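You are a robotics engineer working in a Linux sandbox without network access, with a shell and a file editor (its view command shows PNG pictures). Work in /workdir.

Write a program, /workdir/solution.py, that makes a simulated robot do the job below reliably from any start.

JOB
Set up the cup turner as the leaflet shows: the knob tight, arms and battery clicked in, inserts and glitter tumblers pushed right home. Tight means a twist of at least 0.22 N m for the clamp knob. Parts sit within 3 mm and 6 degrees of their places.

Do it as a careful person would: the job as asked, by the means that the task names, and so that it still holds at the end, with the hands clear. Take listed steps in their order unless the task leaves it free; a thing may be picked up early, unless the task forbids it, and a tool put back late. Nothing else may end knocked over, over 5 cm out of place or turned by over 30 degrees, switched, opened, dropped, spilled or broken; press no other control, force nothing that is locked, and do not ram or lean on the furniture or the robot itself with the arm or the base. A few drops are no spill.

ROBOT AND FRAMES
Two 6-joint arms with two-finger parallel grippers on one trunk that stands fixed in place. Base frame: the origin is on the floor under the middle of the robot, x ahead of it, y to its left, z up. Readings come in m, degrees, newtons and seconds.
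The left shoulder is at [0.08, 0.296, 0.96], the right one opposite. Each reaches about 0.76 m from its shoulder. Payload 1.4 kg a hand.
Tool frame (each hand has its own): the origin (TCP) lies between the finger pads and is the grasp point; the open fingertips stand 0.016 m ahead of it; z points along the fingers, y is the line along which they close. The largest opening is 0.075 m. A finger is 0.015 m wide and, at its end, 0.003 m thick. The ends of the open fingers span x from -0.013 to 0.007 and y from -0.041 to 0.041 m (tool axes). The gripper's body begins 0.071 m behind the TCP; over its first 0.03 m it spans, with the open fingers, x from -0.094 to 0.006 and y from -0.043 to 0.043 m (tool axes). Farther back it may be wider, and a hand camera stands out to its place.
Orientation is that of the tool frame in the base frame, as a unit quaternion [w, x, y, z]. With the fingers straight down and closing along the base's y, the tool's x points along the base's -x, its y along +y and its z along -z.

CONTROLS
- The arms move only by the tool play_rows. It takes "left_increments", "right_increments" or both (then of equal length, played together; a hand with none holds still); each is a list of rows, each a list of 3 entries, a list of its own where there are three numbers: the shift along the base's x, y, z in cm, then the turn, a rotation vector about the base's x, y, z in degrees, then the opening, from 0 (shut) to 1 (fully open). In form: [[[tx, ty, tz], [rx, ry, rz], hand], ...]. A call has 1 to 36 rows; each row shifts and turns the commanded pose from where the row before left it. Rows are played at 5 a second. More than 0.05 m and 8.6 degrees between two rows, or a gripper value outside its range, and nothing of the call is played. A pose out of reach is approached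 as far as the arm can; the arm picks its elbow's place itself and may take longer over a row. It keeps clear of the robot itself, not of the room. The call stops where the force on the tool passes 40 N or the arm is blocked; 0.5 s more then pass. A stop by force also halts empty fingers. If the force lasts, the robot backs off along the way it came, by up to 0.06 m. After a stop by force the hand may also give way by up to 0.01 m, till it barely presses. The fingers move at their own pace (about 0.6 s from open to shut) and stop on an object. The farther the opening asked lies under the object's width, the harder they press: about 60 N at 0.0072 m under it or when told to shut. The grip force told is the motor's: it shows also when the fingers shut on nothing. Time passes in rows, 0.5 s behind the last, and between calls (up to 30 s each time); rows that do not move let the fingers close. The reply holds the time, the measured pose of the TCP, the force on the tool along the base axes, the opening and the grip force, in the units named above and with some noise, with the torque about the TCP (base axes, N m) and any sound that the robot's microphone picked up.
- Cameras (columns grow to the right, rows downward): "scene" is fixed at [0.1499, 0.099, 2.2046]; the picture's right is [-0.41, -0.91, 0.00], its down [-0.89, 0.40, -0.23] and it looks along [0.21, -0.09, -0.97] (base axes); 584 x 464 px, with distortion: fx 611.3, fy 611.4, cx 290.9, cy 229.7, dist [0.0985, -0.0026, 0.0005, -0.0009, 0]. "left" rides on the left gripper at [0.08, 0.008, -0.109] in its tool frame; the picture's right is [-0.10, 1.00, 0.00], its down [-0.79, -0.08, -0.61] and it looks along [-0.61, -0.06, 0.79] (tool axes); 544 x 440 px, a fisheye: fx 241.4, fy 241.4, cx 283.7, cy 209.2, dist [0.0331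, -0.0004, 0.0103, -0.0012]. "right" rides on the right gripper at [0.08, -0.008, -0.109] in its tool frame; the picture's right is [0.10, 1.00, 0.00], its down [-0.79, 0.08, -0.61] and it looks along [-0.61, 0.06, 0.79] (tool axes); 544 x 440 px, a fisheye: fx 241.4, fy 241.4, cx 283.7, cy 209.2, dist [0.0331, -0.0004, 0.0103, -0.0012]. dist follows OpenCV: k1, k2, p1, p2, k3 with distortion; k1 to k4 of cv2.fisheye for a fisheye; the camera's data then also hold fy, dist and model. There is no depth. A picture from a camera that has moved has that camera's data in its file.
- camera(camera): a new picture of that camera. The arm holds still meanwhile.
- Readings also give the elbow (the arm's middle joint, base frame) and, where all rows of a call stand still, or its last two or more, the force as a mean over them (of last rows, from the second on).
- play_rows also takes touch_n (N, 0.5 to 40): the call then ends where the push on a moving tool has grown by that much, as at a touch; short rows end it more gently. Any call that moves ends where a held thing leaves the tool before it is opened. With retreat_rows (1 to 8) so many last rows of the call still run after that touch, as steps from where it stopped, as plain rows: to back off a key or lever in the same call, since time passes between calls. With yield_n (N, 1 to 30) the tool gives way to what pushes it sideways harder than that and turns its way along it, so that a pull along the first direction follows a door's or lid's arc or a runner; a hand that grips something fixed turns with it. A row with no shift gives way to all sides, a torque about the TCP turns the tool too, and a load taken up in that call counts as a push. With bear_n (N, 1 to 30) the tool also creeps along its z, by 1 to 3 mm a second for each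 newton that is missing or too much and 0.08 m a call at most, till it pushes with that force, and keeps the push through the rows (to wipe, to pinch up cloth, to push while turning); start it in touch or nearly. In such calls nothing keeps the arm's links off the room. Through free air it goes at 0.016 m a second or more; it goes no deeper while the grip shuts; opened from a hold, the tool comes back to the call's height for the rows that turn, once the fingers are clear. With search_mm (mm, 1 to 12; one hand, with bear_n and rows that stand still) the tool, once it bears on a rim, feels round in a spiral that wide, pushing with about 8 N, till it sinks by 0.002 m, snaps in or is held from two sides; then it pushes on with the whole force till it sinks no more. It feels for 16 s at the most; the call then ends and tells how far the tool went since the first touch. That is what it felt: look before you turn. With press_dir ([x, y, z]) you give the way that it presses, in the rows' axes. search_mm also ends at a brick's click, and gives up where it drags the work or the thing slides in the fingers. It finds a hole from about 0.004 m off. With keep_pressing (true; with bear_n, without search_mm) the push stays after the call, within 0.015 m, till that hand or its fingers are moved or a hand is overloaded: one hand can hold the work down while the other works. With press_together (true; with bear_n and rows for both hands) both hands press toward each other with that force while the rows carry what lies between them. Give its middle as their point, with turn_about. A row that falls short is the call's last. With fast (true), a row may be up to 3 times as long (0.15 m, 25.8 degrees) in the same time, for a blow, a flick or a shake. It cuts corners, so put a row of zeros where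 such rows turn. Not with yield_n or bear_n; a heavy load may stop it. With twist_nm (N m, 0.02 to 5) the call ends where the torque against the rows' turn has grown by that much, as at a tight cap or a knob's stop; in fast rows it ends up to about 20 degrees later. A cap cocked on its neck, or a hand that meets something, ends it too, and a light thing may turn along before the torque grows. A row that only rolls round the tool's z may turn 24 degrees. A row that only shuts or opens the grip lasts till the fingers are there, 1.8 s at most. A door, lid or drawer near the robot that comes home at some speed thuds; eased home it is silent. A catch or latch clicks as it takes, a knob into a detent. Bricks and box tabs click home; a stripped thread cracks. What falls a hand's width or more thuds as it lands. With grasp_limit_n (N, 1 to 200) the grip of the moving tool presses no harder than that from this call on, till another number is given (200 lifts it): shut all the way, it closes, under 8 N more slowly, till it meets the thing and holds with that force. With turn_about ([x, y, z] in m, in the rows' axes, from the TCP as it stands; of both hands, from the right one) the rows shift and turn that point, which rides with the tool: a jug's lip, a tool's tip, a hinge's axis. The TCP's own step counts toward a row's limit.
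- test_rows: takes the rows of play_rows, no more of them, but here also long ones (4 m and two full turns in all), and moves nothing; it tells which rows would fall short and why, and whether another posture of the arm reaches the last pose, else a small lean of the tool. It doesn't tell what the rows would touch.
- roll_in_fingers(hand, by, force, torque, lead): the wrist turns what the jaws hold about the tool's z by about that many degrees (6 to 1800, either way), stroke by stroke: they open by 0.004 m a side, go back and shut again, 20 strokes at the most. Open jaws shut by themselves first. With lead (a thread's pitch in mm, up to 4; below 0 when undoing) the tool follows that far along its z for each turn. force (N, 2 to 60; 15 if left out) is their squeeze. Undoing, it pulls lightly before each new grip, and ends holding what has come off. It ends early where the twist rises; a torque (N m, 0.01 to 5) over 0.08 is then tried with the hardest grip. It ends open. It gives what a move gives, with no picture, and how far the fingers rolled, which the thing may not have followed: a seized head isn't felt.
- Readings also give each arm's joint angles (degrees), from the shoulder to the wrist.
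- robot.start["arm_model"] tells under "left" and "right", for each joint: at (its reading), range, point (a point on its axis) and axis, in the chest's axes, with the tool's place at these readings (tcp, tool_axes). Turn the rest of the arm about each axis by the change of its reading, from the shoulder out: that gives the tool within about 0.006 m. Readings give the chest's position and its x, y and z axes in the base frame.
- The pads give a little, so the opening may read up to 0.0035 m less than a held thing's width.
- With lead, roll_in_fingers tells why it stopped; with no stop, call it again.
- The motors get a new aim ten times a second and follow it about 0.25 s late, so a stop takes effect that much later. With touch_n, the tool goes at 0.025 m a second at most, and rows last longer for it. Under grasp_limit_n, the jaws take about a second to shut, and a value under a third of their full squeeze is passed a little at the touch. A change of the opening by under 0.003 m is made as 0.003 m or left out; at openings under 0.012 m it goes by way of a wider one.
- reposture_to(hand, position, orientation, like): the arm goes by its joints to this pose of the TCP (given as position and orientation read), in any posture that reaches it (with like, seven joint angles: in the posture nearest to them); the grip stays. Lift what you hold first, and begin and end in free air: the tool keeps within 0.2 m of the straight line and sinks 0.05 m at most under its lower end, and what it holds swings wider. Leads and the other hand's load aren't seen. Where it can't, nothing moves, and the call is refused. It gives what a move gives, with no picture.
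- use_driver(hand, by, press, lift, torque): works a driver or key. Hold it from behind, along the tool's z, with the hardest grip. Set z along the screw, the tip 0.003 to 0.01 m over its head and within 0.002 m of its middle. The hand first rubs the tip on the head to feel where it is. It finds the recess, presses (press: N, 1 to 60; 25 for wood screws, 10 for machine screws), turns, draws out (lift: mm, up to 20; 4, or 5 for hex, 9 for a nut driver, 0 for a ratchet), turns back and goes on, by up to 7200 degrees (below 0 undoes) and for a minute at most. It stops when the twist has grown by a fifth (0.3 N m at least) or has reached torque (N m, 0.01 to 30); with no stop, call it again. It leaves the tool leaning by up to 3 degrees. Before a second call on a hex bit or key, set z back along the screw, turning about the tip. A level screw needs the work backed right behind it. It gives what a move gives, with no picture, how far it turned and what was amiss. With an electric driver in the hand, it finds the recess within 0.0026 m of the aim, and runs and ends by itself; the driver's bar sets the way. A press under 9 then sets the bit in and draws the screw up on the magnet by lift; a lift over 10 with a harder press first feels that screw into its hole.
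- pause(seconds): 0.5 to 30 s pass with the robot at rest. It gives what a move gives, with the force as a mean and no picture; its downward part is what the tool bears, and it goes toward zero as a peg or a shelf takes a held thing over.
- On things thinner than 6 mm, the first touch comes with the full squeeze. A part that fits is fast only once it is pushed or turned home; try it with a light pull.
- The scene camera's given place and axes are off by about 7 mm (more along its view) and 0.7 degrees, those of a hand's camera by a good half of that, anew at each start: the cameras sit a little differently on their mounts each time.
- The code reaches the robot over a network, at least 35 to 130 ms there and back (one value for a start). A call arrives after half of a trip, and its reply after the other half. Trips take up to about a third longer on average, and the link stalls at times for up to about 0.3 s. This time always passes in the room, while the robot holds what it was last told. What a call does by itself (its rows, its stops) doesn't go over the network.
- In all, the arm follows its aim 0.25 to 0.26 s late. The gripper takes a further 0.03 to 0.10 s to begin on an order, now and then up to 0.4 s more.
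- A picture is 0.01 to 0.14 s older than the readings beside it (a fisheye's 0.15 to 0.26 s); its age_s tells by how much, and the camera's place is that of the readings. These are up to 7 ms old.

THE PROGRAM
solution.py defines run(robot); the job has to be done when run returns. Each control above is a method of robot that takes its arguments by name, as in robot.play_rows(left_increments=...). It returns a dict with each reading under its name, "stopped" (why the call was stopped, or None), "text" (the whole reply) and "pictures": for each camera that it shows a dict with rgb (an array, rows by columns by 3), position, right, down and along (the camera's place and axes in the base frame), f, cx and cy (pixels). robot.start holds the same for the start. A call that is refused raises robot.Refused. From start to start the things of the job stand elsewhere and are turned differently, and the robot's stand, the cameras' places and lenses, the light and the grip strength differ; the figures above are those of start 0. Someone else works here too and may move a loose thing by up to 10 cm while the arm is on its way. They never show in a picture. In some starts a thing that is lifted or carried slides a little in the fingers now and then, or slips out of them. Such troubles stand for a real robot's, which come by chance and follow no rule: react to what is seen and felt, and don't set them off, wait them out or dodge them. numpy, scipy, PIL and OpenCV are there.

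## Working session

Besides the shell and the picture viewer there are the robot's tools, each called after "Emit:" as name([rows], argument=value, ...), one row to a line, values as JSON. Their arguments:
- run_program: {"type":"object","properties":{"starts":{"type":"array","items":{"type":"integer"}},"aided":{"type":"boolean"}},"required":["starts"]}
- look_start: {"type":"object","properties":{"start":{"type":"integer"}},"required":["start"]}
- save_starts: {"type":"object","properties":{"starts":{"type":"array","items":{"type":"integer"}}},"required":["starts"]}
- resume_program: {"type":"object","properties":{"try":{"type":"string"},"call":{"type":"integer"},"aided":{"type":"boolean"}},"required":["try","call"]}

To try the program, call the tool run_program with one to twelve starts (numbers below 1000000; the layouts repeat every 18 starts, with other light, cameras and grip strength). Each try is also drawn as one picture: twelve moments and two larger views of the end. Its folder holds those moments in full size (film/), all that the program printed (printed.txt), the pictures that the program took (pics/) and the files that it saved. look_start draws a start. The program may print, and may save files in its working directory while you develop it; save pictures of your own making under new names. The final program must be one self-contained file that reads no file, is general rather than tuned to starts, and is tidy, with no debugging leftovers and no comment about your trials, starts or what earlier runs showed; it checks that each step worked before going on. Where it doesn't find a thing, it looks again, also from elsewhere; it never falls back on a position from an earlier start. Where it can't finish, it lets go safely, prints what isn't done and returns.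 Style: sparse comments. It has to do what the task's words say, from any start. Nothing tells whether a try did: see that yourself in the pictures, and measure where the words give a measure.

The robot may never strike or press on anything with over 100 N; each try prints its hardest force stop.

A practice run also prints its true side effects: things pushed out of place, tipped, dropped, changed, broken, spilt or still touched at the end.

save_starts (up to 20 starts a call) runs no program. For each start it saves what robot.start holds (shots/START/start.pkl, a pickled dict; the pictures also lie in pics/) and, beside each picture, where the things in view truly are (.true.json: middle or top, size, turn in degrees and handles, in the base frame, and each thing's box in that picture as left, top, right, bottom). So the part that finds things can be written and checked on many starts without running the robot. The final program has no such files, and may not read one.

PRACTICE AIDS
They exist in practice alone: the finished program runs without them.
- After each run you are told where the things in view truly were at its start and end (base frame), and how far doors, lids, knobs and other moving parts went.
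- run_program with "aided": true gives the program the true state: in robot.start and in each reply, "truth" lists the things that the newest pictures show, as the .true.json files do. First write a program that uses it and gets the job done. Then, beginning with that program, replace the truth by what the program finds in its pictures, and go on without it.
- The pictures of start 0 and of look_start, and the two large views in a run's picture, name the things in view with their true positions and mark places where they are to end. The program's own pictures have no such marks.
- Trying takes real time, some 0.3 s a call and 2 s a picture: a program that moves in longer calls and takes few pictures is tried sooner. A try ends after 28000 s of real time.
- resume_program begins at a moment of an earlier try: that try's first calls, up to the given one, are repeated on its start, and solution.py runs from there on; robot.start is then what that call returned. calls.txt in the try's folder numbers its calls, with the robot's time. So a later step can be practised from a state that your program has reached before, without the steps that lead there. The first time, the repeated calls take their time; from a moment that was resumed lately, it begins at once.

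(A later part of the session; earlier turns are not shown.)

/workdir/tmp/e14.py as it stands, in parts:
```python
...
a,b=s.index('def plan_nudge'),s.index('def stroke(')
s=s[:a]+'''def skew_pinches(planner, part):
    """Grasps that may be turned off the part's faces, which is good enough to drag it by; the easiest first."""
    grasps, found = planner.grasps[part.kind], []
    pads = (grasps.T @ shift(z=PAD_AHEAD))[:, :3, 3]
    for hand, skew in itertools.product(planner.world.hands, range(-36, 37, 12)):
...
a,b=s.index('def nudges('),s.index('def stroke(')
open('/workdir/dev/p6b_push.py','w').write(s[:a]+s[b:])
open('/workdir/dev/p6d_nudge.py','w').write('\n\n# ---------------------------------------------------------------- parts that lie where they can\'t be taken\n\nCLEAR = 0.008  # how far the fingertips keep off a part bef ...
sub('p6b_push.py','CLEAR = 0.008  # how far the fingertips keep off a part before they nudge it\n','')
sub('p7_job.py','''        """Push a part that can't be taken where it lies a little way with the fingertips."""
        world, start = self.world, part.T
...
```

```bash
cd /workdir; awk '/^NUDGE bar/{f=1} f' runs/041_start283/log.txt | cut -c1-240 | head -36; grep "^TRUTH" runs/041_start283/log.txt | tr ';' '\n' | grep  -E "bar|TRUTH"; cat dev/p4a_world.py
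```

```text
NUDGE bar left t20/y44 57.400000000000006 [  7.5 -13.    2. ]
  #192 t379 play r 15  [ 269.1 -427.   997.7] F [ 2.3 -0.8  2.4] M [0.02, 0.07, -0.05] w56.6 g0  
  #194 t383 play l 13  [206.4 138.3 798.9] F [-0.1 -0.2  2.6] M [0.02, 0.02, 0.0] w56.6 g0  
 look #195 left q0.66 corr [0.1 2.8 0.7|-0.3 -0.0 -0.0] board:33/0.59 base:736/0.67 motor:85/0.70 motor:69/0.73 bar:151/0.70 knob:53/0.39 cpu0.5
   sought bar q0.70 moved [-0.0 0.5 -0.8|-0.2 -2.4 0.3] err [-5.8  1.8 -1.5] y-98.0 t0
  relocate bar 1 stayed 1.66 found 1.47 [-1.0 0.3 1.6|0.2 5.9 0.0]
  #196 t387 play l 1  [208.9 136.7 787. ] F [-3.4  0.8  2.2] M [0.03, 0.04, 0.02] w56.6 g0  
  #197 t388 play l 1  [208.8 136.7 778.2] F [-2.6  0.4  2.2] M [0.11, 0.02, 0.04] w56.6 g0  
  #198 t389 play l 1  [207.4 135.3 772.5] F [-0.6 -0.1  2.5] M [0.03, 0.03, 0.01] w56.6 g0  
  #199 t390 play l 1  [204.5 135.8 769.5] F [-1.5  0.7  3. ] M [0.08, 0.04, 0.04] w56.6 g0  
  #200 t391 play l 1  [201.2 134.5 770.6] F [1.4 0.2 3. ] M [-0.05, 0.15, 0.05] w9.5 g59  
  #201 t392 play l 6  [207.5 126.6 771.3] F [-2.3  2.5  6.5] M [-0.07, 0.18, -0.17] w9.5 g60  
  #202 t394 play l 1  [221.  117.8 772.1] F [-1.1  0.3  6.6] M [0.04, 0.1, -0.07] w57.4 g0  
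  #203 t394 play l 1  [220.3 119.2 771.6] F [ 3.6 -0.2  9. ] M [0.35, 0.13, -0.16] w57.4 g0  
  #204 t396 play l 6  [221.9 126.1 815.5] F [ 0.1 -0.7 -1. ] M [-0.1, 0.0, -0.02] w57.6 g0  
 look #205 left q0.60 corr [-0.4 0.2 0.1|-0.1 -0.0 -0.1] board:44/0.70 base:746/0.68 motor:31/0.58 motor:145/0.65 bar:119/0.28 arm:13/0.01 arm:84/0.40 knob:68/0.50 cpu0.5
   sought bar q0.28 moved [2.3 0.1 -0.2|0.6 -0.1 6.9] err [26.  -3.6 -8.4] y-135.0 t96
  relocate bar 1 stayed -0.41 found 0.95 [-34.8 4.6 14.2|-34.9 -79.9 -33.3]
TROUBLE clamp bar there is no way to take the bar
  #206 t407 play l 6  [222.4 126.3 853.7] F [ 0.6 -0.3 -1.3] M [-0.04, -0.01, -0.01] w57.6 g0  
  #209 t412 play l 17  [394.2  70.6 920.9] F [0.4 1.1 0.6] M [-0.01, 0.07, -0.01] w75.0 g0  
 look #210 left q0.64 corr [-0.4 0.2 -0.3|-0.2 0.1 -0.2] board:84/0.80 base:887/0.66 rest:112/0.41 red:44/0.73 insert:52/0.70 pan:40/0.33 motor:159/0.59 motor:131/0.67 battery:61/0.61 arm:87/0.55 knob:58/0.54 cpu0.6
   sought base q0.66 moved [-0.0 0.2 0.1|-0.0 0.1 -0.2] err [-7.1  1.2  1.4] y-90.0 t0
  relocate base 1 stayed 1.34 found 1.41 [0.3 -0.6 -0.7|-0.1 0.2 -0.1]
TROUBLE clamp bar there is no way to take the bar
  #213 t425 play l 1  [394.9  70.1 921.2] F [-4.9  1.8 -1.5] M [-0.02, -0.01, 0.0] w75.0 g0  
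 look #214 left q0.64 corr [-0.1 -0.2 -0.2|0.1 0.0 0.0] board:88/0.80 base:874/0.65 rest:110/0.42 red:47/0.71 insert:45/0.67 pan:40/0.38 motor:158/0.58 motor:132/0.69 battery:60/0.63 arm:87/0.56 knob:57/0.56 cpu0.7
   sought base q0.65 moved [0.1 0.5 0.1|-0.0 0.0 0.0] err [-6.9  1.8  1.6] y-90.0 t0
  relocate base 1 stayed 1.30 found 1.33 [0.4 -0.6 -0.8|-0.1 0.1 -0.1]
TROUBLE clamp bar there is no way to take the bar
  #217 t438 play l 1  [395.7  71.2 920.9] F [-2.3  1.  -0.9] M [-0.01, -0.07, -0.01] w75.0 g0  
 look #218 left q0.65 corr [-0.1 -0.3 -0.2|0.1 -0.0 0.1] board:87/0.81 base:875/0.67 rest:112/0.46 red:50/0.66 insert:49/0.68 pan:40/0.31 motor:158/0.60 motor:134/0.68 battery:58/0.66 arm:89/0.58 knob:56/0.59 cpu0.6
   sought base q0.67 moved [0.1 0.6 0.1|-0.0 0.0 0.0] err [-6.8  2.5  1.8] y-90.0 t0
  relocate base 1 stayed 1.33 found 1.39 [0.3 -0.6 -0.8|-0.1 0.1 -0.1]
TROUBLE clamp bar there is no way to take the bar
  #221 t450 play l 1  [396.2  71.6 921.1] F [ 1.  -1.5  1.4] M [0.0, -0.04, 0.01] w75.0 g0  
TRUTH start [442.0 19.0 748.0|-0.0 -0.0 -93.0] base [ 0.  0. 59.] y0 t0
 bar [ -82. -240.    5.] y85 t0
TRUTH end [424.0 20.0 748.0|0.0 0.0 0.0] base [ 0.  0. 59.] y0 t0
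 bar [-239.   85.   11.] y-45 t96

# ---------------------------------------------------------------- the work place

ASIDES = [np.zeros(3)] + [apply(turn(EZ, a), (far, 0, 0.01)) for far in (0.02, 0.05) for a in (180, 135, 225, 90, 270, 45, 315, 0)]


def clearance(points, parts, most=0.03):
    """The least distance from the parts of each set of points (n, m, 3), up to most."""
    least = np.full(len(points), most)
    flat = points.reshape(-1, 3)
    low, high = flat.min(0) - most, flat.max(0) + most
    for part in parts:
        T = part.T
        corners = apply(T, part.shape.corners)
        a, b = corners.min(0), corners.max(0)
        if (a < high).all() and (b > low).all():
            near = np.nonzero(((flat > a - most) & (flat < b + most)).all(1))[0]
            if len(near):
                np.minimum.at(least, near // points.shape[1], part.shape.distance(apply(inv(T), flat[near])))
    return least


def swept(poses, points):
    poses = np.asarray(poses)
    return points @ np.swapaxes(poses[:, :3, :3], 1, 2) + poses[:, None, :3, 3]


def line(A, B, step=0.015):
    distance, angle = gap(A, B)
    n = int(max(distance / step, angle / 6)) + 1
    return [blend(A, B, (k + 1) / n) for k in range(n)]


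def resting(T, mm, degrees, tilt=0.15):
    """The spread of a thing that lies on something."""
    return spread((mm, mm, 0.15 + 0.6 * tilt), (tilt, tilt, degrees), level(T))


class World:
    """What the program believes about the table, kept up to date by the hands' pictures."""

    def __init__(self, robot):
        self.link = Link(robot)
        self.hands = [Hand(self.link, side) for side in ("left", "right")]
        self.board, self.base = None, None
        self.fixtures, self.parts = [], []

    def set_board(self, T):
        self.board = new_part("board", T)
        self.fixtures = [self.board] + [new_part(kind, np.eye(4), self.board) for kind in ("table", "leaflet", "wall")]

    def other(self, hand):
        return self.hands[1 - self.hands.index(hand)]

    def lying(self, but=()):
        return [part for part in self.parts if not isinstance(part.parent, Hand) and part not in but]

    def known(self, but=()):
        return [part for part in self.lying(but) if not (part.lost or part.parent and part.parent.lost)]

    def obstacles(self, hand, but=()):
        return self.fixtures + self.lying(but) + self.other(hand).bulk()

    def group(self, part):
        return [part] + [child for child in self.parts if child.parent is part and not child.lost]

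    def look(self, hand, *sought):
        view = self.register(hand.picture(), *sought)
        return view if view.quality > 0.33 else self.register(hand.picture(), *sought)

    def register(self, view, *sought):
        """Fit the hand, the parts and what it holds to a picture; sought parts may be further off."""
        hand = view.hand
        hand.place(view)
        if hand.held:
            view.own.append(new_part(hand.held.kind, inv(hand.mount) @ hand.held.local, view))
        scene = self.scenery(hand)
        doubt = adjoint(inv(hand.mount)) @ hand.calibration.doubt(view.read)
        free = {view: (view.local, doubt), **{part: (part.local, part.slack) for part in self.known()}}
        unsure = [member for part in sought if norm(part.slack[:3]) > 4 * MM for member in self.group(part)]
        for scale in (1, 2.5):
            view.local = free[view][0]
            if locate(view, view, [self.board] + self.known(unsure), scene, doubt * scale) > 0.4:
                free[view] = free[view][0], doubt * scale
                break
        for part in sought:
            locate(view, part, self.group(part), scene, part.slack)
        edges = Edges(view, [self.board] + self.known(), scene, 4)
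        counts = dict(zip(edges.parts, np.bincount(edges.who, minlength=len(edges.parts))))
        free = {thing: prior for thing, prior in free.items()
                if thing is view or thing in sought or sum(counts.get(p, 0) for p in self.group(thing)) >= 10}
        cover = adjust([edges], free, (2.0, 1.4, 1.0, 1.0))
        view.quality = edges.quality()
        view.seen = {part: (counts[part], edges.quality(np.array([p in self.group(part) for p in edges.parts])[edges.who]))
                     for part in edges.parts}
        for thing, (prior, _) in free.items():
            if view.quality < 0.28 or thing is not view and view.shows(thing) < 0.25:
                thing.local = prior
            elif thing is view:
                carry = adjoint(hand.mount)
                hand.calibration.learn(view.read, view.T @ inv(hand.mount), carry @ cover[view] @ carry.T)
            else:
                floor = resting(thing.T, 0.4, 0.3, 0.03) if thing.parent is None else spread(0.15, 0.2)
                thing.slack = np.linalg.cholesky(cover[thing] + floor @ floor.T)
        hand.update()
        if hand.held:
            self.refit_held(hand, view, scene)
        return view

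    def refit_held(self, hand, view, scene):
        """Measure how the held part lies in the fingers, and whether it has slid."""
        rider = view.own[-1]

        def fit(mm, degrees, swung=0, sunk=0):
            start = shift(z=PAD_AHEAD + sunk) @ turn(EY, swung) @ shift(z=-PAD_AHEAD) @ hand.held_at
            rider.local = inv(hand.mount) @ start
            sigma = spread((mm, 0.8, mm), (1.5, degrees, 1.5), inv(start))
            return locate(view, rider, [rider], scene, sigma, give=0.4) - abs(swung) / 1200, rider.local

        steady = fit(1.3, 2)
        trials = [fit(6, 9) if steady[0] < 0.55 else steady]
        if steady[0] < 0.34:
            trials += [fit(4, 6, swung, sunk) for swung in range(-72, 73, 12) for sunk in (0, 8)]
        quality, local = max(trials, key=lambda trial: trial[0])
        if quality > max(steady[0] + 0.09, min(steady[0] + 0.13, 0.4), 0.3):
            distance, angle = gap(hand.held_at, hand.mount @ local)
            hand.held_at, hand.firm = hand.mount @ local, hand.firm and distance < 0.012 and angle < 10
            steady = fit(1.3, 2)
        view.held_quality, rider.local = steady
        hand.held.local = hand.mount @ rider.local

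    def scenery(self, hand):
        return self.fixtures[:2] + self.known() + self.other(hand).bulk()

    def raised(self, hand, T, height):
        """T brought up to that height, and drawn towards the shoulder if need be."""
        T = moved(T, max(0, height - T[2, 3]) * EZ)
        inward = unit((hand.linkage.points[0] - T[:3, 3]) * (1, 1, 0))
        options = np.array([moved(T, inward * 0.015 * k) for k in range(12)])
        return options[np.argmax(hand.reaches(options) > 2)]

    def route(self, hand, goal, margin=0.02):
        """A free way to the goal: up, across, down."""
        start, points, obstacles = hand.T, hand.skin(), self.obstacles(hand)
        ends = clearance(swept([start, goal], points), obstacles) - 1.5 * MM
        least = min(0, *hand.reaches(np.array([start, goal]))) - 3

        def free(path):
            path = np.array(path)
            away = [norm(path[:, :3, 3] - T[:3, 3], axis=1) for T in (start, goal)]
            needed = np.minimum(margin, np.minimum(ends[0] + 0.08 * away[0], ends[1] + 0.08 * away[1]))
            q = hand.linkage.inverse(path)
            if hand.reaches(path).min() < least or np.abs(np.diff(q, axis=0, prepend=q[:1])).max() > 20 * DEG:
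                return False
            return (clearance(swept(path, points), obstacles) > needed).all()

        def way_up(T, height):
            if T[2, 3] >= height:
                return [T]
            for aside in ASIDES:
                bend = moved(T, aside)
                path = [T] + line(T, bend)[:len(aside.nonzero()[0]) * 9] + line(bend, self.raised(hand, bend, height))
                if free(path):
                    return path
            return None

        def swing(qa, qb):
            n = int(np.abs(qb - qa).max() / (3 * DEG)) + 2
            return list(hand.linkage.forward(qa + np.outer(np.arange(1, n + 1) / n, qb - qa))[0])

        def candidates():
            pairs, rng = [], np.random.default_rng(0)
            near = norm((goal - start)[:2, 3]) < 0.06
            for height in np.r_[[0, 0.82] * int(near), np.arange(0.85, 1.07, 0.03)]:
                up = way_up(start, height)
                down = up and way_up(goal, height)
                if down:
                    pairs.append((up, down, hand.linkage.inverse(np.array([up[-1], down[-1]]))))
                    yield up, swing(*pairs[-1][2]), down
                    yield up, line(up[-1], down[-1]), down
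            for k in range(60 * bool(pairs)):
                up, down, (qa, qb) = pairs[rng.integers(len(pairs))]
                via = qa + rng.uniform(size=6) * (qb - qa) + rng.normal(size=6) * (5 + k / 3) * DEG
                yield up, swing(qa, via) + swing(via, qb), down

        paths = (up[1:] + across[:-1] + down[::-1] for up, across, down in candidates() if free(across))
        return next(filter(hand.may, itertools.islice(paths, 15)), None) if hand.reaches(goal) > -8 else None

    def travel(self, hand, goal, speed=0.04):
        hand.strayed()
        path = self.route(hand, goal)
        if path is None:
            raise Trouble("no free way for the %s hand" % hand.side)
        hand.go(*path, speed=speed)
        if hand.strayed():
            raise Trouble("the %s hand was held up on its way" % hand.side)

    def park(self, hand):
        y = np.clip(self.board.T[1, 3] + hand.sign * 0.46, -0.42, 0.48)
        goal = pose((0.26, y, 1.0)) @ turn(EY, -10) @ DOWN
        if gap(hand.T, goal)[0] > 0.03:
            self.travel(hand, goal)
```

```bash
cd /workdir; for f in runs/03[3-9]_start*/log.txt runs/04*_start*/log.txt; do if grep -q "^NUDGE" $f; then echo $f; awk '/^NUDGE/{print; n=14} n>0{n--; if ($0 ~ /g[45][0-9]|g6[0-9]/ && !seen++) print substr($0,1,120); if ($0 ~ /sought/) print substr($0,1,140)} n==0{seen=0}' $f | head -12; fi; done; cat tmp/rp.py; cat dev/truth.py
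```

```text
runs/039_start252/log.txt
NUDGE battery right t40/y-5 62.0 [-69.3  40.    2. ]
   sought battery q0.67 moved [-0.9 -0.3 0.8|0.3 -2.5 0.7] err [ 9.4 -3.1 -0.8] y-17.0 t90
  #912 t1388 play r 1  [ 674.4 -132.6  770. ] F [4.3 1.6 0.2] M [-0.02, 0.17, 0.0] w43.8 g60  
runs/039_start253/log.txt
NUDGE bar right t0/y53 57.400000000000006 [26. 15.  2.]
   sought bar q0.55 moved [-0.6 0.8 -0.1|0.2 0.4 -0.3] true(base) [-159.9   62.8    5. ] err [ 0.1 -1.4 -1.4] t0
  #122 t191 play r 1  [223.2 104.2 769.9] F [1.3 2.8 1.3] M [-0.01, -0.01, 0.04] w27.3 g51  
runs/039_start254/log.txt
NUDGE pan left t29/y-40 8.0 [ -0. -38.   0.]
   sought pan q0.40 moved [-1.9 -0.4 0.1|0.2 -1.1 -1.1] err [-7.1 -5.2 -4.7] y179.0 t0
NUDGE pan left t29/y-80 8.0 [ -0. -38.   0.]
   sought pan q0.26 moved [5.2 -0.3 -0.9|0.1 -0.4 -2.4] err [-3.7 -1.2 -5.5] y178.0 t0
   sought pan q0.47 moved [-0.3 0.1 -0.1|0.2 -0.3 -0.4] err [-5.1 -5.8  0.8] y178.0 t0
runs/039_start257/log.txt
NUDGE battery right t12/y-48 55.99999999999999 [30.  0.  2.]
   sought battery q0.44 moved [0.6 -0.1 0.5|0.9 -0.7 0.3] err [-14.1  -1.3  -0.6] y-14.0 t90
  #893 t1419 play r 1  [ 265.4 -352.3  773.2] F [-0.9  0.7  0.2] M [0.03, 0.04, -0.02] w43.5 g54  
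NUDGE battery right t14/y-48 55.99999999999999 [30.  0.  2.]
   sought battery q0.45 moved [0.1 -0.3 -0.0|-0.2 0.0 0.1] err [-14.8  -1.5  -0.4] y-144.0 t90
  #906 t1464 play r 1  [ 295.4 -354.6  771.4] F [-0.5 -0.3  0.2] M [0.03, 0.0, -0.02] w43.5 g54  
NUDGE battery right t16/y-46 55.99999999999999 [26. 15.  2.]
   sought battery q0.53 moved [0.0 -0.3 0.2|-0.2 0.6 -0.7] err [-14.2  -1.1   0.2] y-137.0 t90
  #919 t1510 play r 1  [ 326.1 -355.5  773.9] F [0.8 0.2 2.6] M [-0.07, 0.14, -0.01] w43.8 g53  
NUDGE battery right t16/y-48 55.99999999999999 [26. 15.  2.]
   sought battery q0.57 moved [0.3 -0.1 0.1|-0.2 -0.1 0.0] err [-14.1  -1.   -0.1] y159.0 t90
  #932 t1556 play r 1  [ 351.7 -337.8  774.4] F [-2.3  1.1  1.7] M [-0.01, -0.01, -0.02] w43.5 g54  
runs/039_start264/log.txt
NUDGE bar left t0/y40 8.0 [ -0. -38.   0.]
   sought bar q0.87 moved [-0.2 0.1 -0.4|0.2 0.6 0.0] true(base) [-116.7   17.9    5. ] err [ 1.1 -0.3 -1. ] t0
NUDGE bar right t0/y119 8.0 [ 0. 38.  0.]
   sought bar q0.53 moved [0.2 0.9 0.1|0.1 -0.4 -0.6] true(base) [-113.9   -6.     5. ] err [ 0.5 -0.3 -0.5] t0
NUDGE bar left t0/y59 8.0 [ -0. -38.   0.]
   sought bar q0.56 moved [0.8 -1.3 0.4|-0.7 -1.6 0.2] true(base) [-112.7   17.1    5. ] err [ 0.7  0.1 -0.5] t0
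  #170 t296 play l 1  [340.1 206.5 763.4] F [-3.3  0.1  6.9] M [0.08, -0.02, 0.0] w0.0 g41  
NUDGE bar left t14/y-59 8.0 [ 0. 38.  0.]
   sought bar q0.58 moved [-0.2 0.3 0.0|0.1 0.5 0.4] true(base) [-111.    -0.9    5. ] err [ 0.5 -0.  -0.6] t0
  #183 t330 play l 1  [341.2   6.5 767. ] F [ 2.2 -2.1 -1.1] M [0.06, -0.01, 0.01] w0.0 g41  
NUDGE bar left t14/y-80 8.0 [ 0. 38.  0.]
   sought bar q0.83 moved [0.2 -0.1 -0.9|-0.3 -0.6 -0.3] true(base) [-109.9   24.2    5. ] err [ 0.5 -0.6 -1.2] t0
runs/039_start265/log.txt
NUDGE bar left t20/y46 57.400000000000006 [ 43.3 -25.    2. ]
   sought bar q0.80 moved [-0.0 0.6 -0.4|-0.2 -2.1 -0.1] err [-7.   2.4 -0.8] y-98.0 t0
  #168 t266 play l 1  [205.2 135.7 772.3] F [1.7 0.1 3.9] M [0.05, 0.04, -0.02] w27.4 g60  
runs/039_start268/log.txt
NUDGE bar left t14/y-100 8.0 [-29.  -50.2   0. ]
   sought bar q0.36 moved [-1.4 0.8 0.5|-0.2 0.2 0.1] true(base) [-145.   45.    5.] err [ 0.   0.9 -0.6] t0
   sought bar q0.87 moved [-0.0 -0.5 -0.7|0.0 -0.1 -0.1] true(base) [-145.   45.    5.] err [ 0.3 -0.5 -2. ] t0
runs/040_start272/log.txt
NUDGE battery right t27/y28 62.0 [-15.   0.   2.]
   sought battery q0.57 moved [0.5 -0.5 0.6|-0.7 -2.4 -0.7] err [-5.9 -6.4  0.5] y10.0 t90
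  #779 t1272 play r 1  [ 586.6 -249.1  774.7] F [-5.5 -0.6  0.3] M [-0.01, -0.06, -0.01] w45.0 g52  
runs/041_start270/log.txt
NUDGE battery right t40/y-4 62.0 [-43.3 -25.    2. ]
   sought battery q0.62 moved [-1.3 -0.5 0.3|-0.5 -3.7 1.1] err [ 7.7  2.9 -1. ] y-29.0 t90
  #1204 t1877 play r 1  [ 675.8 -130.7  768.8] F [-4.1 -1.9  1.7] M [-0.03, -0.02, -0.03] w43.8 g60  
runs/041_start283/log.txt
NUDGE bar left t20/y44 57.400000000000006 [  7.5 -13.    2. ]
   sought bar q0.70 moved [-0.0 0.5 -0.8|-0.2 -2.4 0.3] err [-5.8  1.8 -1.5] y-98.0 t0
  #200 t391 play l 1  [201.2 134.5 770.6] F [1.4 0.2 3. ] M [-0.05, 0.15, 0.05] w9.5 g59  
runs/041_start284/log.txt
NUDGE pan right t29/y-9 20.0 [-50.   0.   2.]
   sought pan q0.44 moved [-0.7 0.6 0.4|-0.8 1.0 1.3] err [-1.9 -0.1 -0.2] y-177.0 t0
  #449 t792 play r 1  [ 643.3 -153.4  772.1] F [-13.3  -4.3   1. ] M [0.04, -0.08, 0.06] w2.0 g56  
exec(open('/workdir/dev/load.py').read())
from PIL import Image
np.set_printoptions(precision=2,suppress=True,linewidth=200)
def LOG(*a):print(*a)
def P6(T): return '[%s|%s]'%(' '.join('%.1f'%v for v in T[:3,3]*1e3),' '.join('%.1f'%v for v in rotvec(T)/DEG))
class Old:
    def __init__(s,run,k):
        s.d=f'/workdir/runs/{run:03d}_start{k}';s.k=k;s.w=World(FakeRobot(k));s.widths=[]
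        for l in open(s.d+'/log.txt'):
            m=re.match(r'  #(\d+) t\d+ play (\w).* w([\d.]+) g',l)
            if m:s.widths.append((int(m[1]),m[2],float(m[3])*MM))
        fs=sorted([(int(os.path.basename(f).split('_')[0]),f) for f in glob.glob(s.d+'/pics/*.png')])[3:]
        calls=[int(l.split()[0]) for l in open(s.d+'/calls.txt') if 'camera' in l];assert len(calls)==len(fs),(len(calls),len(fs))
        s.pics={n:f for n,(_,f) in zip(calls,fs) if 'scene' not in f}
        for h in s.w.hands:h.update=lambda:None;h.T=pose((0.2,h.sign*0.5,1.1))@DOWN
    def view(s,n):
        f=s.pics[n];p=json.load(open(f[:-3]+'json'));p['rgb']=np.array(Image.open(f).convert('RGB'));side='left' if 'left' in f else 'right'
        h=s.w.hands[side=='right'];v=View(p,camera_pose(p));h.width=([0.075]+[w for m,c,w in s.widths if m<n and c==side[0]])[-1]
        v.hand,v.read,v.width=h,v.T@inv(h.told_mount),h.width;h.place(v);return v
    def surveyed(s):
        w=s.w;f=f'/workdir/tmp/old{s.k}.pkl';views=[s.view(n) for n in sorted(s.pics)[:10]]
        if not os.path.exists(f):
            g=globals();lr,sk=g['look_round'],g['seek'];g['look_round']=lambda w:views;g['seek']=lambda *a:None
            survey(w);g['look_round'],g['seek']=lr,sk
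            pickle.dump((w.board.T,[(h.mount,{a:b for a,b in h.calibration.__dict__.items() if a!='linkage'}) for h in w.hands],[(p.kind,p.T,p.slack,p.lost) for p in w.parts]),open(f,'wb'))
        B,hs,ps=pickle.load(open(f,'rb'));w.set_board(B);w.parts=[]
        for h,(m,c) in zip(w.hands,hs):h.mount=m;h.calibration.__dict__.update(c)
        for kind,T,sl,lost in ps:p=new_part(kind,T);p.slack,p.lost=sl,lost;w.parts.append(p)
        w.base=w.parts[0]
        for v in views:v.hand.place(v)
        return views
    def mount(s,count):
        s.S=seats(s.w.base)
        for seat in s.S[:count]:
            p=max([p for p in s.w.parts if p.kind==seat.kind and p.parent is None],key=lambda p:p.T[1,3]);p.parent=s.w.base;p.local=seat.local;seat.part=p;p.slack=spread(1,1 if p.kind!='knob' else (1,1,15))
if __name__=='__main__':
    for k in sys.argv[1:]:Old(29,int(k)).surveyed()

def truth_list(things):
    """(kind, T) from truth entries; tilted things only roughly."""
    out=[]
    for t in things:
        c=np.array(t['centre']);n=t['name'];Y=turn(EZ,t['yaw']+90)
        if n=='turner base':out.append(('base',pose([c[0],c[1],0.748])@Y))
        elif n=='work board':out.append(('board',pose([c[0],c[1],0.748])@Y))
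        elif n=='cup rest':out.append(('rest',pose([c[0],c[1],0.748])@Y))
        elif n=='turner motor':out.append(('motor',pose(c)@Y@shift(9.1)))
        elif n=='turner arm':out.append(('arm',pose(c)@Y))
        elif n=='cup insert':out.append(('insert',pose(c)@Y))
        elif n=='glitter tumbler':out.append(('blue' if c[1]>0.1 else 'red',pose(c)@Y))
        elif n=='clamp bar':out.append(('bar',pose(c)@Y))
        elif n=='drip pan':out.append(('pan',pose(c)@Y))
        elif n=='clamp knob':out.append(('knob',pose(c)@Y@turn(EY,t['tilt'])))
        elif n=='battery pack':out.append(('battery',pose(c)@turn(EZ,t['yaw']+BY)@turn(EX,-90)))
    return out
BY=-90
```

```bash
cd /workdir; cat dev/p3_hand.py
```

```text
# ---------------------------------------------------------------- the arms

FULL_WIDTH = 0.075
STIFFNESS = np.array([300.0, 390.0, 350.0, 15.0, 13.0, 9.5])
HAND_BALLS = np.array([(-44.5, 0, -185), (-44.5, 0, -130), (-44.5, 35, -80), (-44.5, -35, -80), (-20, 0, -35)]) * MM
BALL_RADII = np.array([45] * 5 + [86] + [57] * 4 + [55, 73, 34, 21, 21, 24]) * MM
BODY_BALLS = np.array([(79, 0, -119, 25), (-31, 0, -235, 61), (-61, 0, -68, 61), (-18, 0, -9, 44),
                       (-12, 32, -47, 31), (-12, -32, -47, 31)]) * MM
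PLATFORM = (0, 0, 0.8265), (0.16, 0.432, 0.024), 0.0
DOWN = pose(R=np.diag([-1.0, 1.0, -1.0]))


class Trouble(Exception):
    pass


def spin(axis, angles):
    K = np.cross(np.eye(3), axis)
    a = np.asarray(angles)[..., None, None]
    return np.eye(3) + np.sin(a) * K + (1 - np.cos(a)) * K @ K


def angle_about(axis, a, b):
    return np.arctan2(np.cross(a, b) @ axis, (a * b).sum(-1) - (a @ axis) * (b @ axis))


class Linkage:
    """Forward and inverse kinematics of one arm, from the robot's own description."""

    def __init__(self, start, side):
        model, used = start["arm_model"][side], [0, 1, 3, 4, 5, 6]
        chest = pose(start["chest position"], np.array(start["chest axes"], float).T)
        self.at, self.range = (np.array(model[k], float)[used] * DEG for k in ("at", "range"))
        self.points = apply(chest, np.array(model["point"], float)[used])
        self.axes = unit(np.array(model["axis"], float)[used] @ chest[:3, :3].T)
        self.tool = chest @ pose(model["tcp"], Rotation.from_matrix(np.array(model["tool_axes"]).T).as_matrix())
        self.wrist = self.points[5] + self.axes[5] * ((self.points[4] - self.points[5]) @ self.axes[5])

    def forward(self, q):
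        """The tool's pose, and a point on and the direction of each joint's axis, for one posture or many."""
        T, points, axes = np.broadcast_to(np.eye(4), q.shape[:-1] + (4, 4)), [], []
        for k, (point, axis) in enumerate(zip(self.points, self.axes)):
            points.append(T[..., :3, :3] @ point + T[..., :3, 3])
            axes.append(T[..., :3, :3] @ axis)
            R = spin(axis, q[..., k] - self.at[k])
            T = T @ pose(point - R @ point, R)
        return T @ self.tool, np.stack(points, -2), np.stack(axes, -2)

    def loads(self, q):
        """The torque of the arm's weight on each joint."""
        T, P, A = self.forward(q)
        masses = [(k, weight, (P[..., k, :] + P[..., k + 1, :]) / 2) for k, weight in ((1, 12), (2, 10), (3, 6))]
        masses.append((5, 8, P[..., 5, :] + 0.04 * T[..., :3, 2]))
        return sum(weight * (np.cross(EZ, centre[..., None, :] - P) * A).sum(-1) * (np.arange(6) <= last)
                   for last, weight, centre in masses)

    def inverse(self, T):
        """Joint angles for one pose or many."""
        P, A = self.points, self.axes
        D = T @ inv(self.tool)
        wrist = D[..., :3, :3] @ self.wrist + D[..., :3, 3] - P[0]
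        swing = angle_about(A[0], self.wrist - P[0], wrist)
        back = spin(A[0], -swing)
        R, wrist = back @ D[..., :3, :3], (back @ wrist[..., None])[..., 0] + P[0]
        last = R @ A[5]
        a, b = A[1] @ A[5], A[1] @ np.cross(A[4], A[5])
        side = np.arctan2(b, a) - np.sign(b) * np.arccos(np.clip(last @ A[1] / np.hypot(a, b), -1, 1))
        pitch = angle_about(A[1], spin(A[4], side) @ A[5], last)
        rest = np.swapaxes(spin(A[1], pitch) @ spin(A[4], side), -1, -2) @ R
        roll = angle_about(A[5], A[4], rest @ A[4])
        reach = wrist - spin(A[1], pitch) @ (self.wrist - P[3]) - P[1]
        upper, lower, reach = (v - A[1] * (v @ A[1])[..., None] for v in (P[2] - P[1], P[3] - P[2], reach))
        bent = angle_about(A[1], upper, lower)
        cosine = ((reach ** 2).sum(-1) - upper @ upper - lower @ lower) / (2 * norm(upper) * norm(lower))
        elbow = np.sign(bent) * np.arccos(np.clip(cosine, -1, 1)) - bent
        shoulder = angle_about(A[1], upper + spin(A[1], elbow) @ lower, reach)
        return wrap(self.at + np.stack([swing, shoulder, elbow, pitch - shoulder - elbow, side, roll], -1), 2 * np.pi)


class Calibration:
    """A Kalman filter for where the tool truly is, against where the motors say it is."""

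    SPREAD = np.r_[[0.6 * DEG, 0.6 * DEG, 0.6 * DEG, 2 * DEG, 1.5 * DEG, 0.5 * DEG], [0.02 * DEG] * 2, [0.05 * DEG] * 4,
                   [3 * MM] * 3, 0.4 * DEG, 0.4 * DEG, 2.5 * DEG, 15 * MM, 15 * MM, 3 * MM, 0.2 * DEG, 0.2 * DEG, 1.5 * DEG]
    ROOM, PIVOT = slice(18, 24), np.array([0.45, 0, 0.8])
    LOCAL = np.r_[[0.7 * MM] * 3, [0.18 * DEG] * 3]

    def __init__(self, linkage):
        self.linkage = linkage
        self.state = np.zeros(30)
        self.state[8:10] = 0.1 * DEG
        self.cover = np.diag(np.r_[self.SPREAD, self.LOCAL] ** 2)
        self.anchor = linkage.tool

    def memory(self, read):
        distance, angle = gap(read, self.anchor)
        return np.exp(-distance / 0.15 - angle / 60)

    def basis(self, read, memory):
        q, p, R = self.linkage.inverse(read), read[:3, 3], read[:3, :3]
        _, P, A = self.linkage.forward(q)
        J = np.vstack([np.cross(A, p - P).T, A.T])
        room = np.block([[np.eye(3), np.cross(np.eye(3), p - self.PIVOT).T], [np.zeros((3, 3)), np.eye(3)]])
        return np.hstack([J, J * self.linkage.loads(q), block_diag(R, R), room, memory * np.eye(6)])

    def error(self, read):
        return self.basis(read, self.memory(read)) @ self.state

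    def true(self, read):
        e = self.error(read)
        return pose(read[:3, 3] + e[:3], rot(e[3:]) @ read[:3, :3])

    def reading(self, true):
        read = true
        for _ in range(3):
            e = self.error(read)
            read = pose(true[:3, 3] - e[:3], rot(-e[3:]) @ true[:3, :3])
        return read

    def joints(self, true):
        """About what the joints read when the tool is at one true pose or many."""
        room = pose(self.PIVOT) @ exp6(self.state[self.ROOM]) @ pose(-self.PIVOT)
        q = self.linkage.inverse(inv(room) @ true @ inv(exp6(self.state[12:18])))
        return q - self.state[:6] - self.state[6:12] * self.linkage.loads(q)

    def doubt(self, read):
        """The spread of the true pose, in the tool's axes."""
        memory = self.memory(read)
        B = block_diag(read[:3, :3].T, read[:3, :3].T) @ self.basis(read, memory)
        return np.linalg.cholesky(B @ self.cover @ B.T + np.diag(self.LOCAL ** 2) * (1.3 - memory ** 2))

    def learn(self, read, true, cover):
        fade = np.r_[np.ones(24), np.full(6, min(self.memory(read), 0.85))]
        self.state, self.anchor = self.state * fade, read
        self.cover = self.cover * np.outer(fade, fade) + np.diag(np.r_[np.zeros(24), self.LOCAL ** 2] * (1 - fade ** 2))
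        B, R = self.basis(read, 1.0), block_diag(true[:3, :3], true[:3, :3])
        gain = self.cover @ B.T @ np.linalg.inv(B @ self.cover @ B.T + R @ cover @ R.T)
        self.state = self.state + gain @ (np.r_[true[:3, 3] - read[:3, 3], rotvec(true @ inv(read))] - B @ self.state)
        self.cover = self.cover - gain @ B @ self.cover


class Link:
    """The line to the robot; keeps the newest readings, and whether a catch was heard to take."""

    def __init__(self, robot):
        self.robot, self.last, self.clicked = robot, robot.start, False

    def call(self, name, **arguments):
        try:
            reply = getattr(self.robot, name)(**arguments)
        except self.robot.Refused as refusal:
            raise Trouble("the robot refused a move (%s)" % refusal)
        if "left_position" in reply:
            self.last = reply
        for sound in re.findall("snap|click|pop", str(reply.get("heard"))):
            self.clicked = sound != "pop"
        return reply


class Hand:
    """One arm. Poses given to it are true poses in the room; aim is its command in the motors' terms."""

    def __init__(self, link, side):
        self.link, self.side, self.sign = link, side, 1 if side == "left" else -1
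        self.linkage = Linkage(link.last, side)
        self.calibration = Calibration(self.linkage)
        self.told_mount = inv(self.linkage.tool) @ camera_pose(link.last["pictures"][side])
        self.mount = self.told_mount
        self.update()
        self.aim = self.read
        self.opening = min(self.width / FULL_WIDTH, 1.0)
        self.held, self.held_width, self.held_at, self.firm = None, None, None, True
        self.shunned = []

    def update(self):
        readings = self.link.last
        w, x, y, z = readings[self.side + "_orientation"]
        self.read = pose(readings[self.side + "_position"], Rotation.from_quat([x, y, z, w]).as_matrix())
        self.T = self.calibration.true(self.read)
        self.width = readings[self.side + "_width"]
        self.load, self.twist = norm(readings[self.side + "_ft_force"]), readings[self.side + "_torque"][2]

    def rows(self, aims):
        return [[((b - a)[:3, 3] * 100).tolist(), (rotvec(b @ inv(a)) / DEG).tolist(), float(self.opening)]
                for a, b in zip(aims, aims[1:])]

    def may(self, path):
        """Whether the robot would let the arm through these poses."""
        picks = np.unique(np.linspace(len(path) - 1, 0, 34).astype(int))
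        rows = self.rows([self.aim] + [self.calibration.reading(path[k]) for k in picks])
        return "fall short" not in self.link.call("test_rows", **{self.side + "_increments": rows})["text"]

    def play(self, aims, rest=0, beside=None, fussy=True, **options):
        """Run through these commanded poses, one row each; beside is another hand with its last command."""
        aims = list(aims) + [aims[-1] if len(aims) else self.aim] * rest
        plans = {self: aims}
        if beside:
            plans[beside[0]] = [blend(beside[0].aim, beside[1], (k + 1) / len(aims)) for k in range(len(aims))]
        for first in range(0, len(aims), 36):
            batches = {hand: [hand.aim] + plan[first:first + 36] for hand, plan in plans.items()}
            rows = {hand.side + "_increments": hand.rows(batch) for hand, batch in batches.items()}
            reply = self.link.call("play_rows", **rows, **options)
            short = any("out of reach" in key for key in reply)
            for hand, batch in batches.items():
                hand.update()
                hand.aim = hand.read if short or reply["stopped"] else batch[-1]
            if short and fussy:
                reply["stopped"] = reply["stopped"] or "out of reach"
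            if self.held and ("left the tool" in (reply["stopped"] or "") or self.width < self.held_width - 6 * MM):
                part = self.drop()
                part.lost, part.T = True, moved(part.T, min(0, TABLE_LEVEL + 0.08 - part.T[2, 3]) * EZ)
                raise Trouble("the %s fell from the %s hand" % (part.kind, self.side))
            if reply["stopped"] and not options:
                raise Trouble("the %s hand was held up (%s)" % (self.side, reply["stopped"]))
            if reply["stopped"]:
                break
        return reply

    def hold(self, part):
        part.attach(self)
        self.held, self.held_width, self.held_at = part, self.width, part.local

    def drop(self):
        part, self.held, self.firm = self.held, None, True
        part.attach(None)
        return part

    def rows_along(self, path, speed):
        """Poses along a path of commanded poses, at speed (m per row), gentle at both ends."""
        path = [self.aim] + list(path)
        lengths = [max(d / speed, a / min(7.5, speed * 400)) for d, a in map(gap, path, path[1:])]
        marks = np.r_[0, np.cumsum(lengths) + 1e-9 * np.arange(1, len(path))]
        pace = np.ones(int(np.ceil(marks[-1] + 1.2)) if marks[-1] > 1 else 1)
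        pace[[0, -1]] = 0.4
        aims = []
        for s in np.cumsum(pace) / pace.sum() * marks[-1]:
            k = min(np.searchsorted(marks, s), len(path) - 1)
            aims.append(blend(path[k - 1], path[k], (s - marks[k - 1]) / (marks[k] - marks[k - 1])))
        return aims

    def go(self, *path, speed=0.03, rest=0, **options):
        return self.play(self.rows_along([self.calibration.reading(T) for T in path], speed), rest, **options)

    def follow(self, path, speed):
        """Go along a path, keeping the lead that the command has over the tool."""
        lead = inv(self.read) @ self.aim
        return self.play(self.rows_along([self.calibration.reading(T) @ lead for T in path], speed))

    def step(self, by, speed=0.012):
        return self.play(self.rows_along([moved(self.aim, by)], speed))

    def rise(self, height, speed=0.012):
        """Go straight up, by that much or as far as the arm reaches."""
        heights = np.linspace(0.4, 1, 4) * height
        short = self.reaches(np.array([moved(self.T, h * EZ) for h in heights])) < 0
        self.step(heights[max(np.argmax(np.r_[short, True]) - 1, 0)] * EZ, speed)
        self.strayed()

    def strayed(self):
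        """Whether the tool, in free air, rests far off its command; if so, it is commanded anew to where it is."""
        distance, angle = gap(self.read, self.aim)
        if distance < 0.018 and angle < 7:
            return False
        LOG("STRAYED", self.side, P6(inv(self.aim) @ self.read))
        position, orientation, like = (self.link.last[self.side + key] for key in ("_position", "_orientation", "_joint angles"))
        self.aim = self.read
        self.link.call("reposture_to", hand=self.side, position=position, orientation=orientation, like=like)
        self.update()
        return True

    def creep(self, T, way, marks):
        """Come up to T along way by these marks (mm short of it), steering by the readings against the friction."""
        for left in marks:
            error = T[:3, 3] - way * left * MM - self.T[:3, 3]
            along = way * (error @ way)
            aim = pose(self.aim[:3, 3] + 0.9 * along + 0.7 * (error - along),
                       rot(0.6 * rotvec(T @ inv(self.T))) @ self.aim[:3, :3])
            self.play(self.rows_along([aim], 0.012))

    def strained(self, aim, force, point):
        """The command under which the soft joints, at rest under aim, press with this force at that point."""
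        q = self.linkage.inverse(aim)
        _, points, axes = self.linkage.forward(q)
        return self.linkage.forward(q + (axes * np.cross(point - points, force)).sum(1) / STIFFNESS)[0]

    def relax(self):
        self.play(self.rows_along([self.read], 0.006))

    def preshape(self, width):
        self.opening = float(np.clip(width / FULL_WIDTH, 0, 1))

    def jaws(self, width):
        self.preshape(width)
        self.play([self.aim], fussy=False)

    def picture(self):
        time.sleep(0.4)  # pictures lag behind the readings
        picture = self.link.call("camera", camera=self.side)["pictures"][self.side]
        view = View(picture, camera_pose(picture))
        view.hand, view.read, view.width = self, view.T @ inv(self.told_mount), self.width
        return view

    def place(self, view):
        view.T = self.calibration.true(view.read) @ self.mount
        view.own = gripper_parts(inv(self.mount), view.width, view) + [new_part("neck", inv(self.mount), view)]

    def find_mount(self, views):
        """Measure where the camera sits on the hand from the outlines of the fingers."""
        backdrop, sigma = new_part("backdrop", np.eye(4)), spread((3, 3, 6), 0.25)
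        fingers = [gripper_parts(np.eye(4), view.width) for view in views]
        camera = copy.copy(views[0])
        camera.T, camera.own = self.told_mount, []
        locate(camera, camera, fingers[0][:2], fingers[0] + [backdrop], sigma)
        edge_sets = []
        for view, parts in zip(views, fingers):
            camera.smooth = view.smooth
            edge_sets.append(Edges(camera, parts[:2], parts + [backdrop], 4))
            edge_sets[-1].weight[edge_sets[-1].sides[:, 0] == edge_sets[-1].sides[:, 1]] = 0
        adjust(edge_sets, {camera: (self.told_mount, sigma)})
        self.mount = camera.T

    def reaches(self, T):
        """Degrees to spare in the tightest joint, or mm to the robot's own body if less; for one pose or many."""
        q = self.calibration.joints(T)
        room = np.minimum(q - self.linkage.range[:, 0], self.linkage.range[:, 1] - q).min(-1) / DEG
        T = self.linkage.forward(q)[0]
        centres = BODY_BALLS[:, :3] @ np.swapaxes(T[..., :3, :3], -1, -2) + T[..., None, :3, 3]
        gaps = []
        for middle, half, radius in (PLATFORM, (self.linkage.points[0], (0, 0, 0.04), 0.055)):
            out = np.abs(centres - middle) - half
            gaps.append(norm(np.maximum(out, 0), axis=-1) - radius - BODY_BALLS[:, 3] - 5 * MM)
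        bend = q[..., 2] / DEG - 20
        room = np.minimum(room, np.clip(76 + 0.3 * bend, 80, 88) - q[..., 3] / DEG)  # a stretched arm's wrist bends less
        return np.minimum(np.minimum(room, np.where(bend > -2, bend, -90)), np.min(gaps, (0, -1)) / MM)

    def balls(self, T):
        """Centres of the balls that cover the arm, for one pose or many."""
        P = self.linkage.forward(self.linkage.inverse(T))[1]
        links = [P[..., j, :] + (P[..., j + 1, :] - P[..., j, :]) * k / 5 for j, n in ((1, 5), (2, 6)) for k in range(n)]
        return np.stack(links + [T[..., :3, :3] @ p + T[..., :3, 3] for p in HAND_BALLS], -2)

    def bulk(self):
        return gripper_parts(self.T, self.width) + [new_part("wrist", self.T)] + [self.held] * bool(self.held)

    def skin(self):
        own = np.vstack([finger_skin(max(self.width, self.opening * FULL_WIDTH)), BODY_SKIN])
        return np.vstack([own, apply(self.held.local, SKINS[self.held.kind])]) if self.held else own


def apart(a, b):
    """The gap between two arms, given their balls."""
    return (norm(a[..., None, :] - b[..., None, :, :], axis=-1) - BALL_RADII - BALL_RADII[:, None]).min((-1, -2))
```

```bash
cd /workdir; python3 -c "
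import cv2,numpy as np
a=cv2.imread('runs/041_start283/v0195.jpg');b=cv2.imread('runs/041_start283/v0205.jpg')
cv2.imwrite('tmp/m283.png',np.hstack([a[200:880,200:900],b[200:880,200:900]]))"; cat dev/dbg.py | head -40; sed -n '/^NUDGE bar/,+22p' runs/039_start265/log.txt | cut -c1-200
```

```text
import pickle,json,glob,os,sys,time
sys.path.insert(0,'/workdir/dev')
from mont import mont
def start_truth(i):
    th={}
    for c in ['scene','left','right']:
        for t in json.load(open(f'/workdir/shots/{i%18}/pics/000_{c}.true.json'))['things']:
            th.setdefault((t['name'],tuple(t['centre'])),t)
    return list(th.values())
def tool_pose(rep,h):
    q=rep[h+'_orientation'];return pose(rep[h+'_position'],Rotation.from_quat([q[1],q[2],q[3],q[0]]).as_matrix())
def draw(view,parts,scene,sc=3,crop=None,flip=True):
    im=cv2.resize((view.smooth[...,::-1]*255).astype(np.uint8),None,fx=sc,fy=sc,interpolation=cv2.INTER_CUBIC)
    e=Edges(view,parts,scene,4)
    if e.count:
        off,w=e.match(np.zeros(e.count),1.0)
        for (u,v),ww in zip(e.uv,w/e.weight):
            cv2.circle(im,(int(((u+.5)*sc-.5)*8),int(((v+.5)*sc-.5)*8)),9 if sc>=3 else 6,(0,255,0) if ww>0.25 else (0,0,255),-1,cv2.LINE_AA,3)
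    if crop:im=im[int(crop[1]*sc):int(crop[3]*sc),int(crop[0]*sc):int(crop[2]*sc)]
    return np.ascontiguousarray(im[::-1,::-1]) if flip else im
def mount_of(i,h):
    s=pickle.load(open(f'/workdir/shots/{i}/start.pkl','rb'))
    return inv(tool_pose(s,h))@camera_pose(s['pictures'][h])
class FakeRobot:
    def __init__(s,i): s.start=pickle.load(open(f'/workdir/shots/{i}/start.pkl','rb'))
def fake_world(i):
    w=World(FakeRobot(i));tl=truth_list(start_truth(i));B=[T for k,T in tl if k=='board']
    if B:B=B[0]
    else:
        a=[T for k,T in tl if k=='arm'];B=pose(np.mean([T[:3,3] for T in a],0)*(1,1,0)+(0,0,.748),a[0][:3,:3])@shift(73)
    w.set_board(B)
    w.parts=[new_part(k,T) for k,T in tl if k not in('board','rest')]+[new_part('rest',B@shift(-18,y)) for y in(278,-278)]
    if os.path.exists(f'/workdir/tmp/found{i}.pkl') and i in(0,3,5,6,8):
        Bf,ps=pickle.load(open(f'/workdir/tmp/found{i}.pkl','rb'))
        for p in w.parts:
            if p.kind in('knob','bar'):p.T=B@inv(Bf)@[T for k,T in ps if k==p.kind][0]
            if p.kind=='knob':p.T=p.T@turn(EZ,heading(p.T[2,:2]))
    w.base=[p for p in w.parts if p.kind=='base'][0]
    for h in w.hands:
        sign=np.sign(h.linkage.points[0][1]);y=np.clip(B[1,3]+sign*0.46,-0.42,0.48);h.T=pose((0.26,y,1.0))@turn(EY,-10)@DOWN
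NUDGE bar left t20/y46 57.400000000000006 [ 43.3 -25.    2. ]
  #160 t255 play r 15  [ 269.6 -427.7  998.2] F [-0.1  0.  -0.2] M [-0.04, -0.05, -0.05] w56.6 g0  
  #162 t259 play l 13  [207.4 137.1 801.5] F [-0.4 -0.9  3.1] M [0.03, 0.04, -0.02] w56.6 g0  
 look #163 left q0.70 corr [-0.8 2.3 0.0|-0.1 -0.1 0.0] board:32/0.65 base:757/0.69 motor:99/0.64 motor:56/0.71 bar:159/0.80 knob:52/0.58 cpu0.4
   sought bar q0.80 moved [-0.0 0.6 -0.4|-0.2 -2.1 -0.1] err [-7.   2.4 -0.8] y-98.0 t0
  relocate bar 1 stayed 1.77 found 1.81 [-0.1 0.1 0.8|0.4 1.7 0.1]
  #164 t262 play l 1  [208.1 136.  789.9] F [-0.5 -0.5  1.8] M [0.02, 0.02, -0.02] w56.6 g0  
  #165 t263 play l 1  [207.8 136.5 780.7] F [-0.6  0.3  2.8] M [0.04, 0.03, -0.01] w56.6 g0  
  #166 t264 play l 1  [208.6 136.1 773.8] F [ 0.2 -0.6  1.4] M [0.03, 0.05, 0.03] w56.6 g0  
  #167 t264 play l 1  [207.4 136.  771.2] F [-0.6  1.   0.9] M [0.07, -0.01, 0.01] w56.6 g0  
  #168 t266 play l 1  [205.2 135.7 772.3] F [1.7 0.1 3.9] M [0.05, 0.04, -0.02] w27.4 g60  
  #169 t269 play l 12  [243.7 113.9 775.4] F [-4.3  2.4  1.8] M [-0.1, 0.16, -0.13] w27.4 g60  
  #170 t270 play l 1  [253.8 111.9 771.8] F [ 2.2 -0.9 -0.7] M [-0.01, 0.04, -0.02] w57.3 g0  
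  #171 t270 play l 1  [250.9 112.9 771.2] F [ 2.3 -0.9 -2.6] M [-0.03, 0.07, -0.02] w57.3 g0  
  #172 t272 play l 6  [251.2 112.7 820.8] F [ 0.9 -0.1 -2.6] M [-0.04, 0.02, -0.05] w57.3 g0  
 look #173 left q0.58 corr [-0.9 -0.0 0.1|0.0 -0.0 -0.1] board:97/0.71 base:833/0.67 motor:25/0.43 motor:155/0.65 bar:131/0.07 arm:86/0.36 knob:44/0.62 cpu0.5
   sought bar q0.07 moved [0.0 0.0 0.0|0.0 0.0 0.0] true(base) [-191.5   67.4    5. ] err [25.7 -4.8 -1.5] t0
  relocate bar 1 stayed -0.24 found 1.81 [-25.7 4.2 2.7|-0.9 4.1 -37.1]
PLAN bar 6.4 [('left', 't9/y88', '[0.0 1.7 13.8|122.0 -122.0 10.7]', 0.008)]
  #175 t276 play l 3  [221.5  92.7 820. ] F [ 3.6 -2.  -1.3] M [-0.03, 0.08, -0.06] w43.7 g0  
 look #176 left q0.70 corr [-0.2 1.0 0.1|-0.1 -0.0 -0.0] board:74/0.72 base:677/0.70 motor:144/0.69 bar:144/0.88 arm:77/0.35 knob:77/0.63 cpu0.3
   sought bar q0.88 moved [0.3 -0.4 -0.1|0.1 -0.2 0.2] err [-7.9  2.7 -0.4] y-135.0 t0
  relocate bar 1 stayed 1.79 found 1.77 [-0.0 -0.1 0.3|0.1 0.3 -0.0]
```

View /workdir/tmp/m283.png

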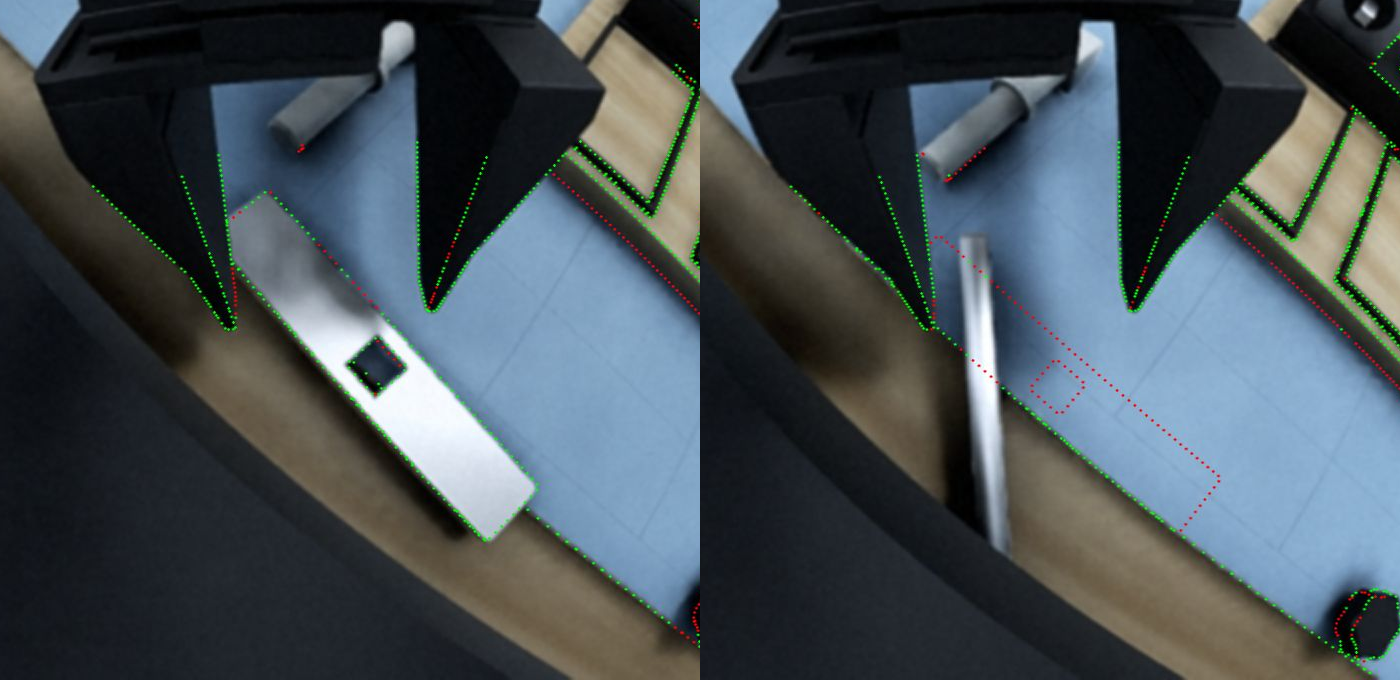

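Emit:
save_starts(starts=[276,283,270])

```text
shots/276: start.pkl, pics/000_scene.true.json, pics/000_right.true.json, pics/000_left.true.json
shots/283: start.pkl, pics/000_scene.true.json, pics/000_right.true.json, pics/000_left.true.json
shots/270: start.pkl, pics/000_scene.true.json, pics/000_right.true.json, pics/000_left.true.json
```

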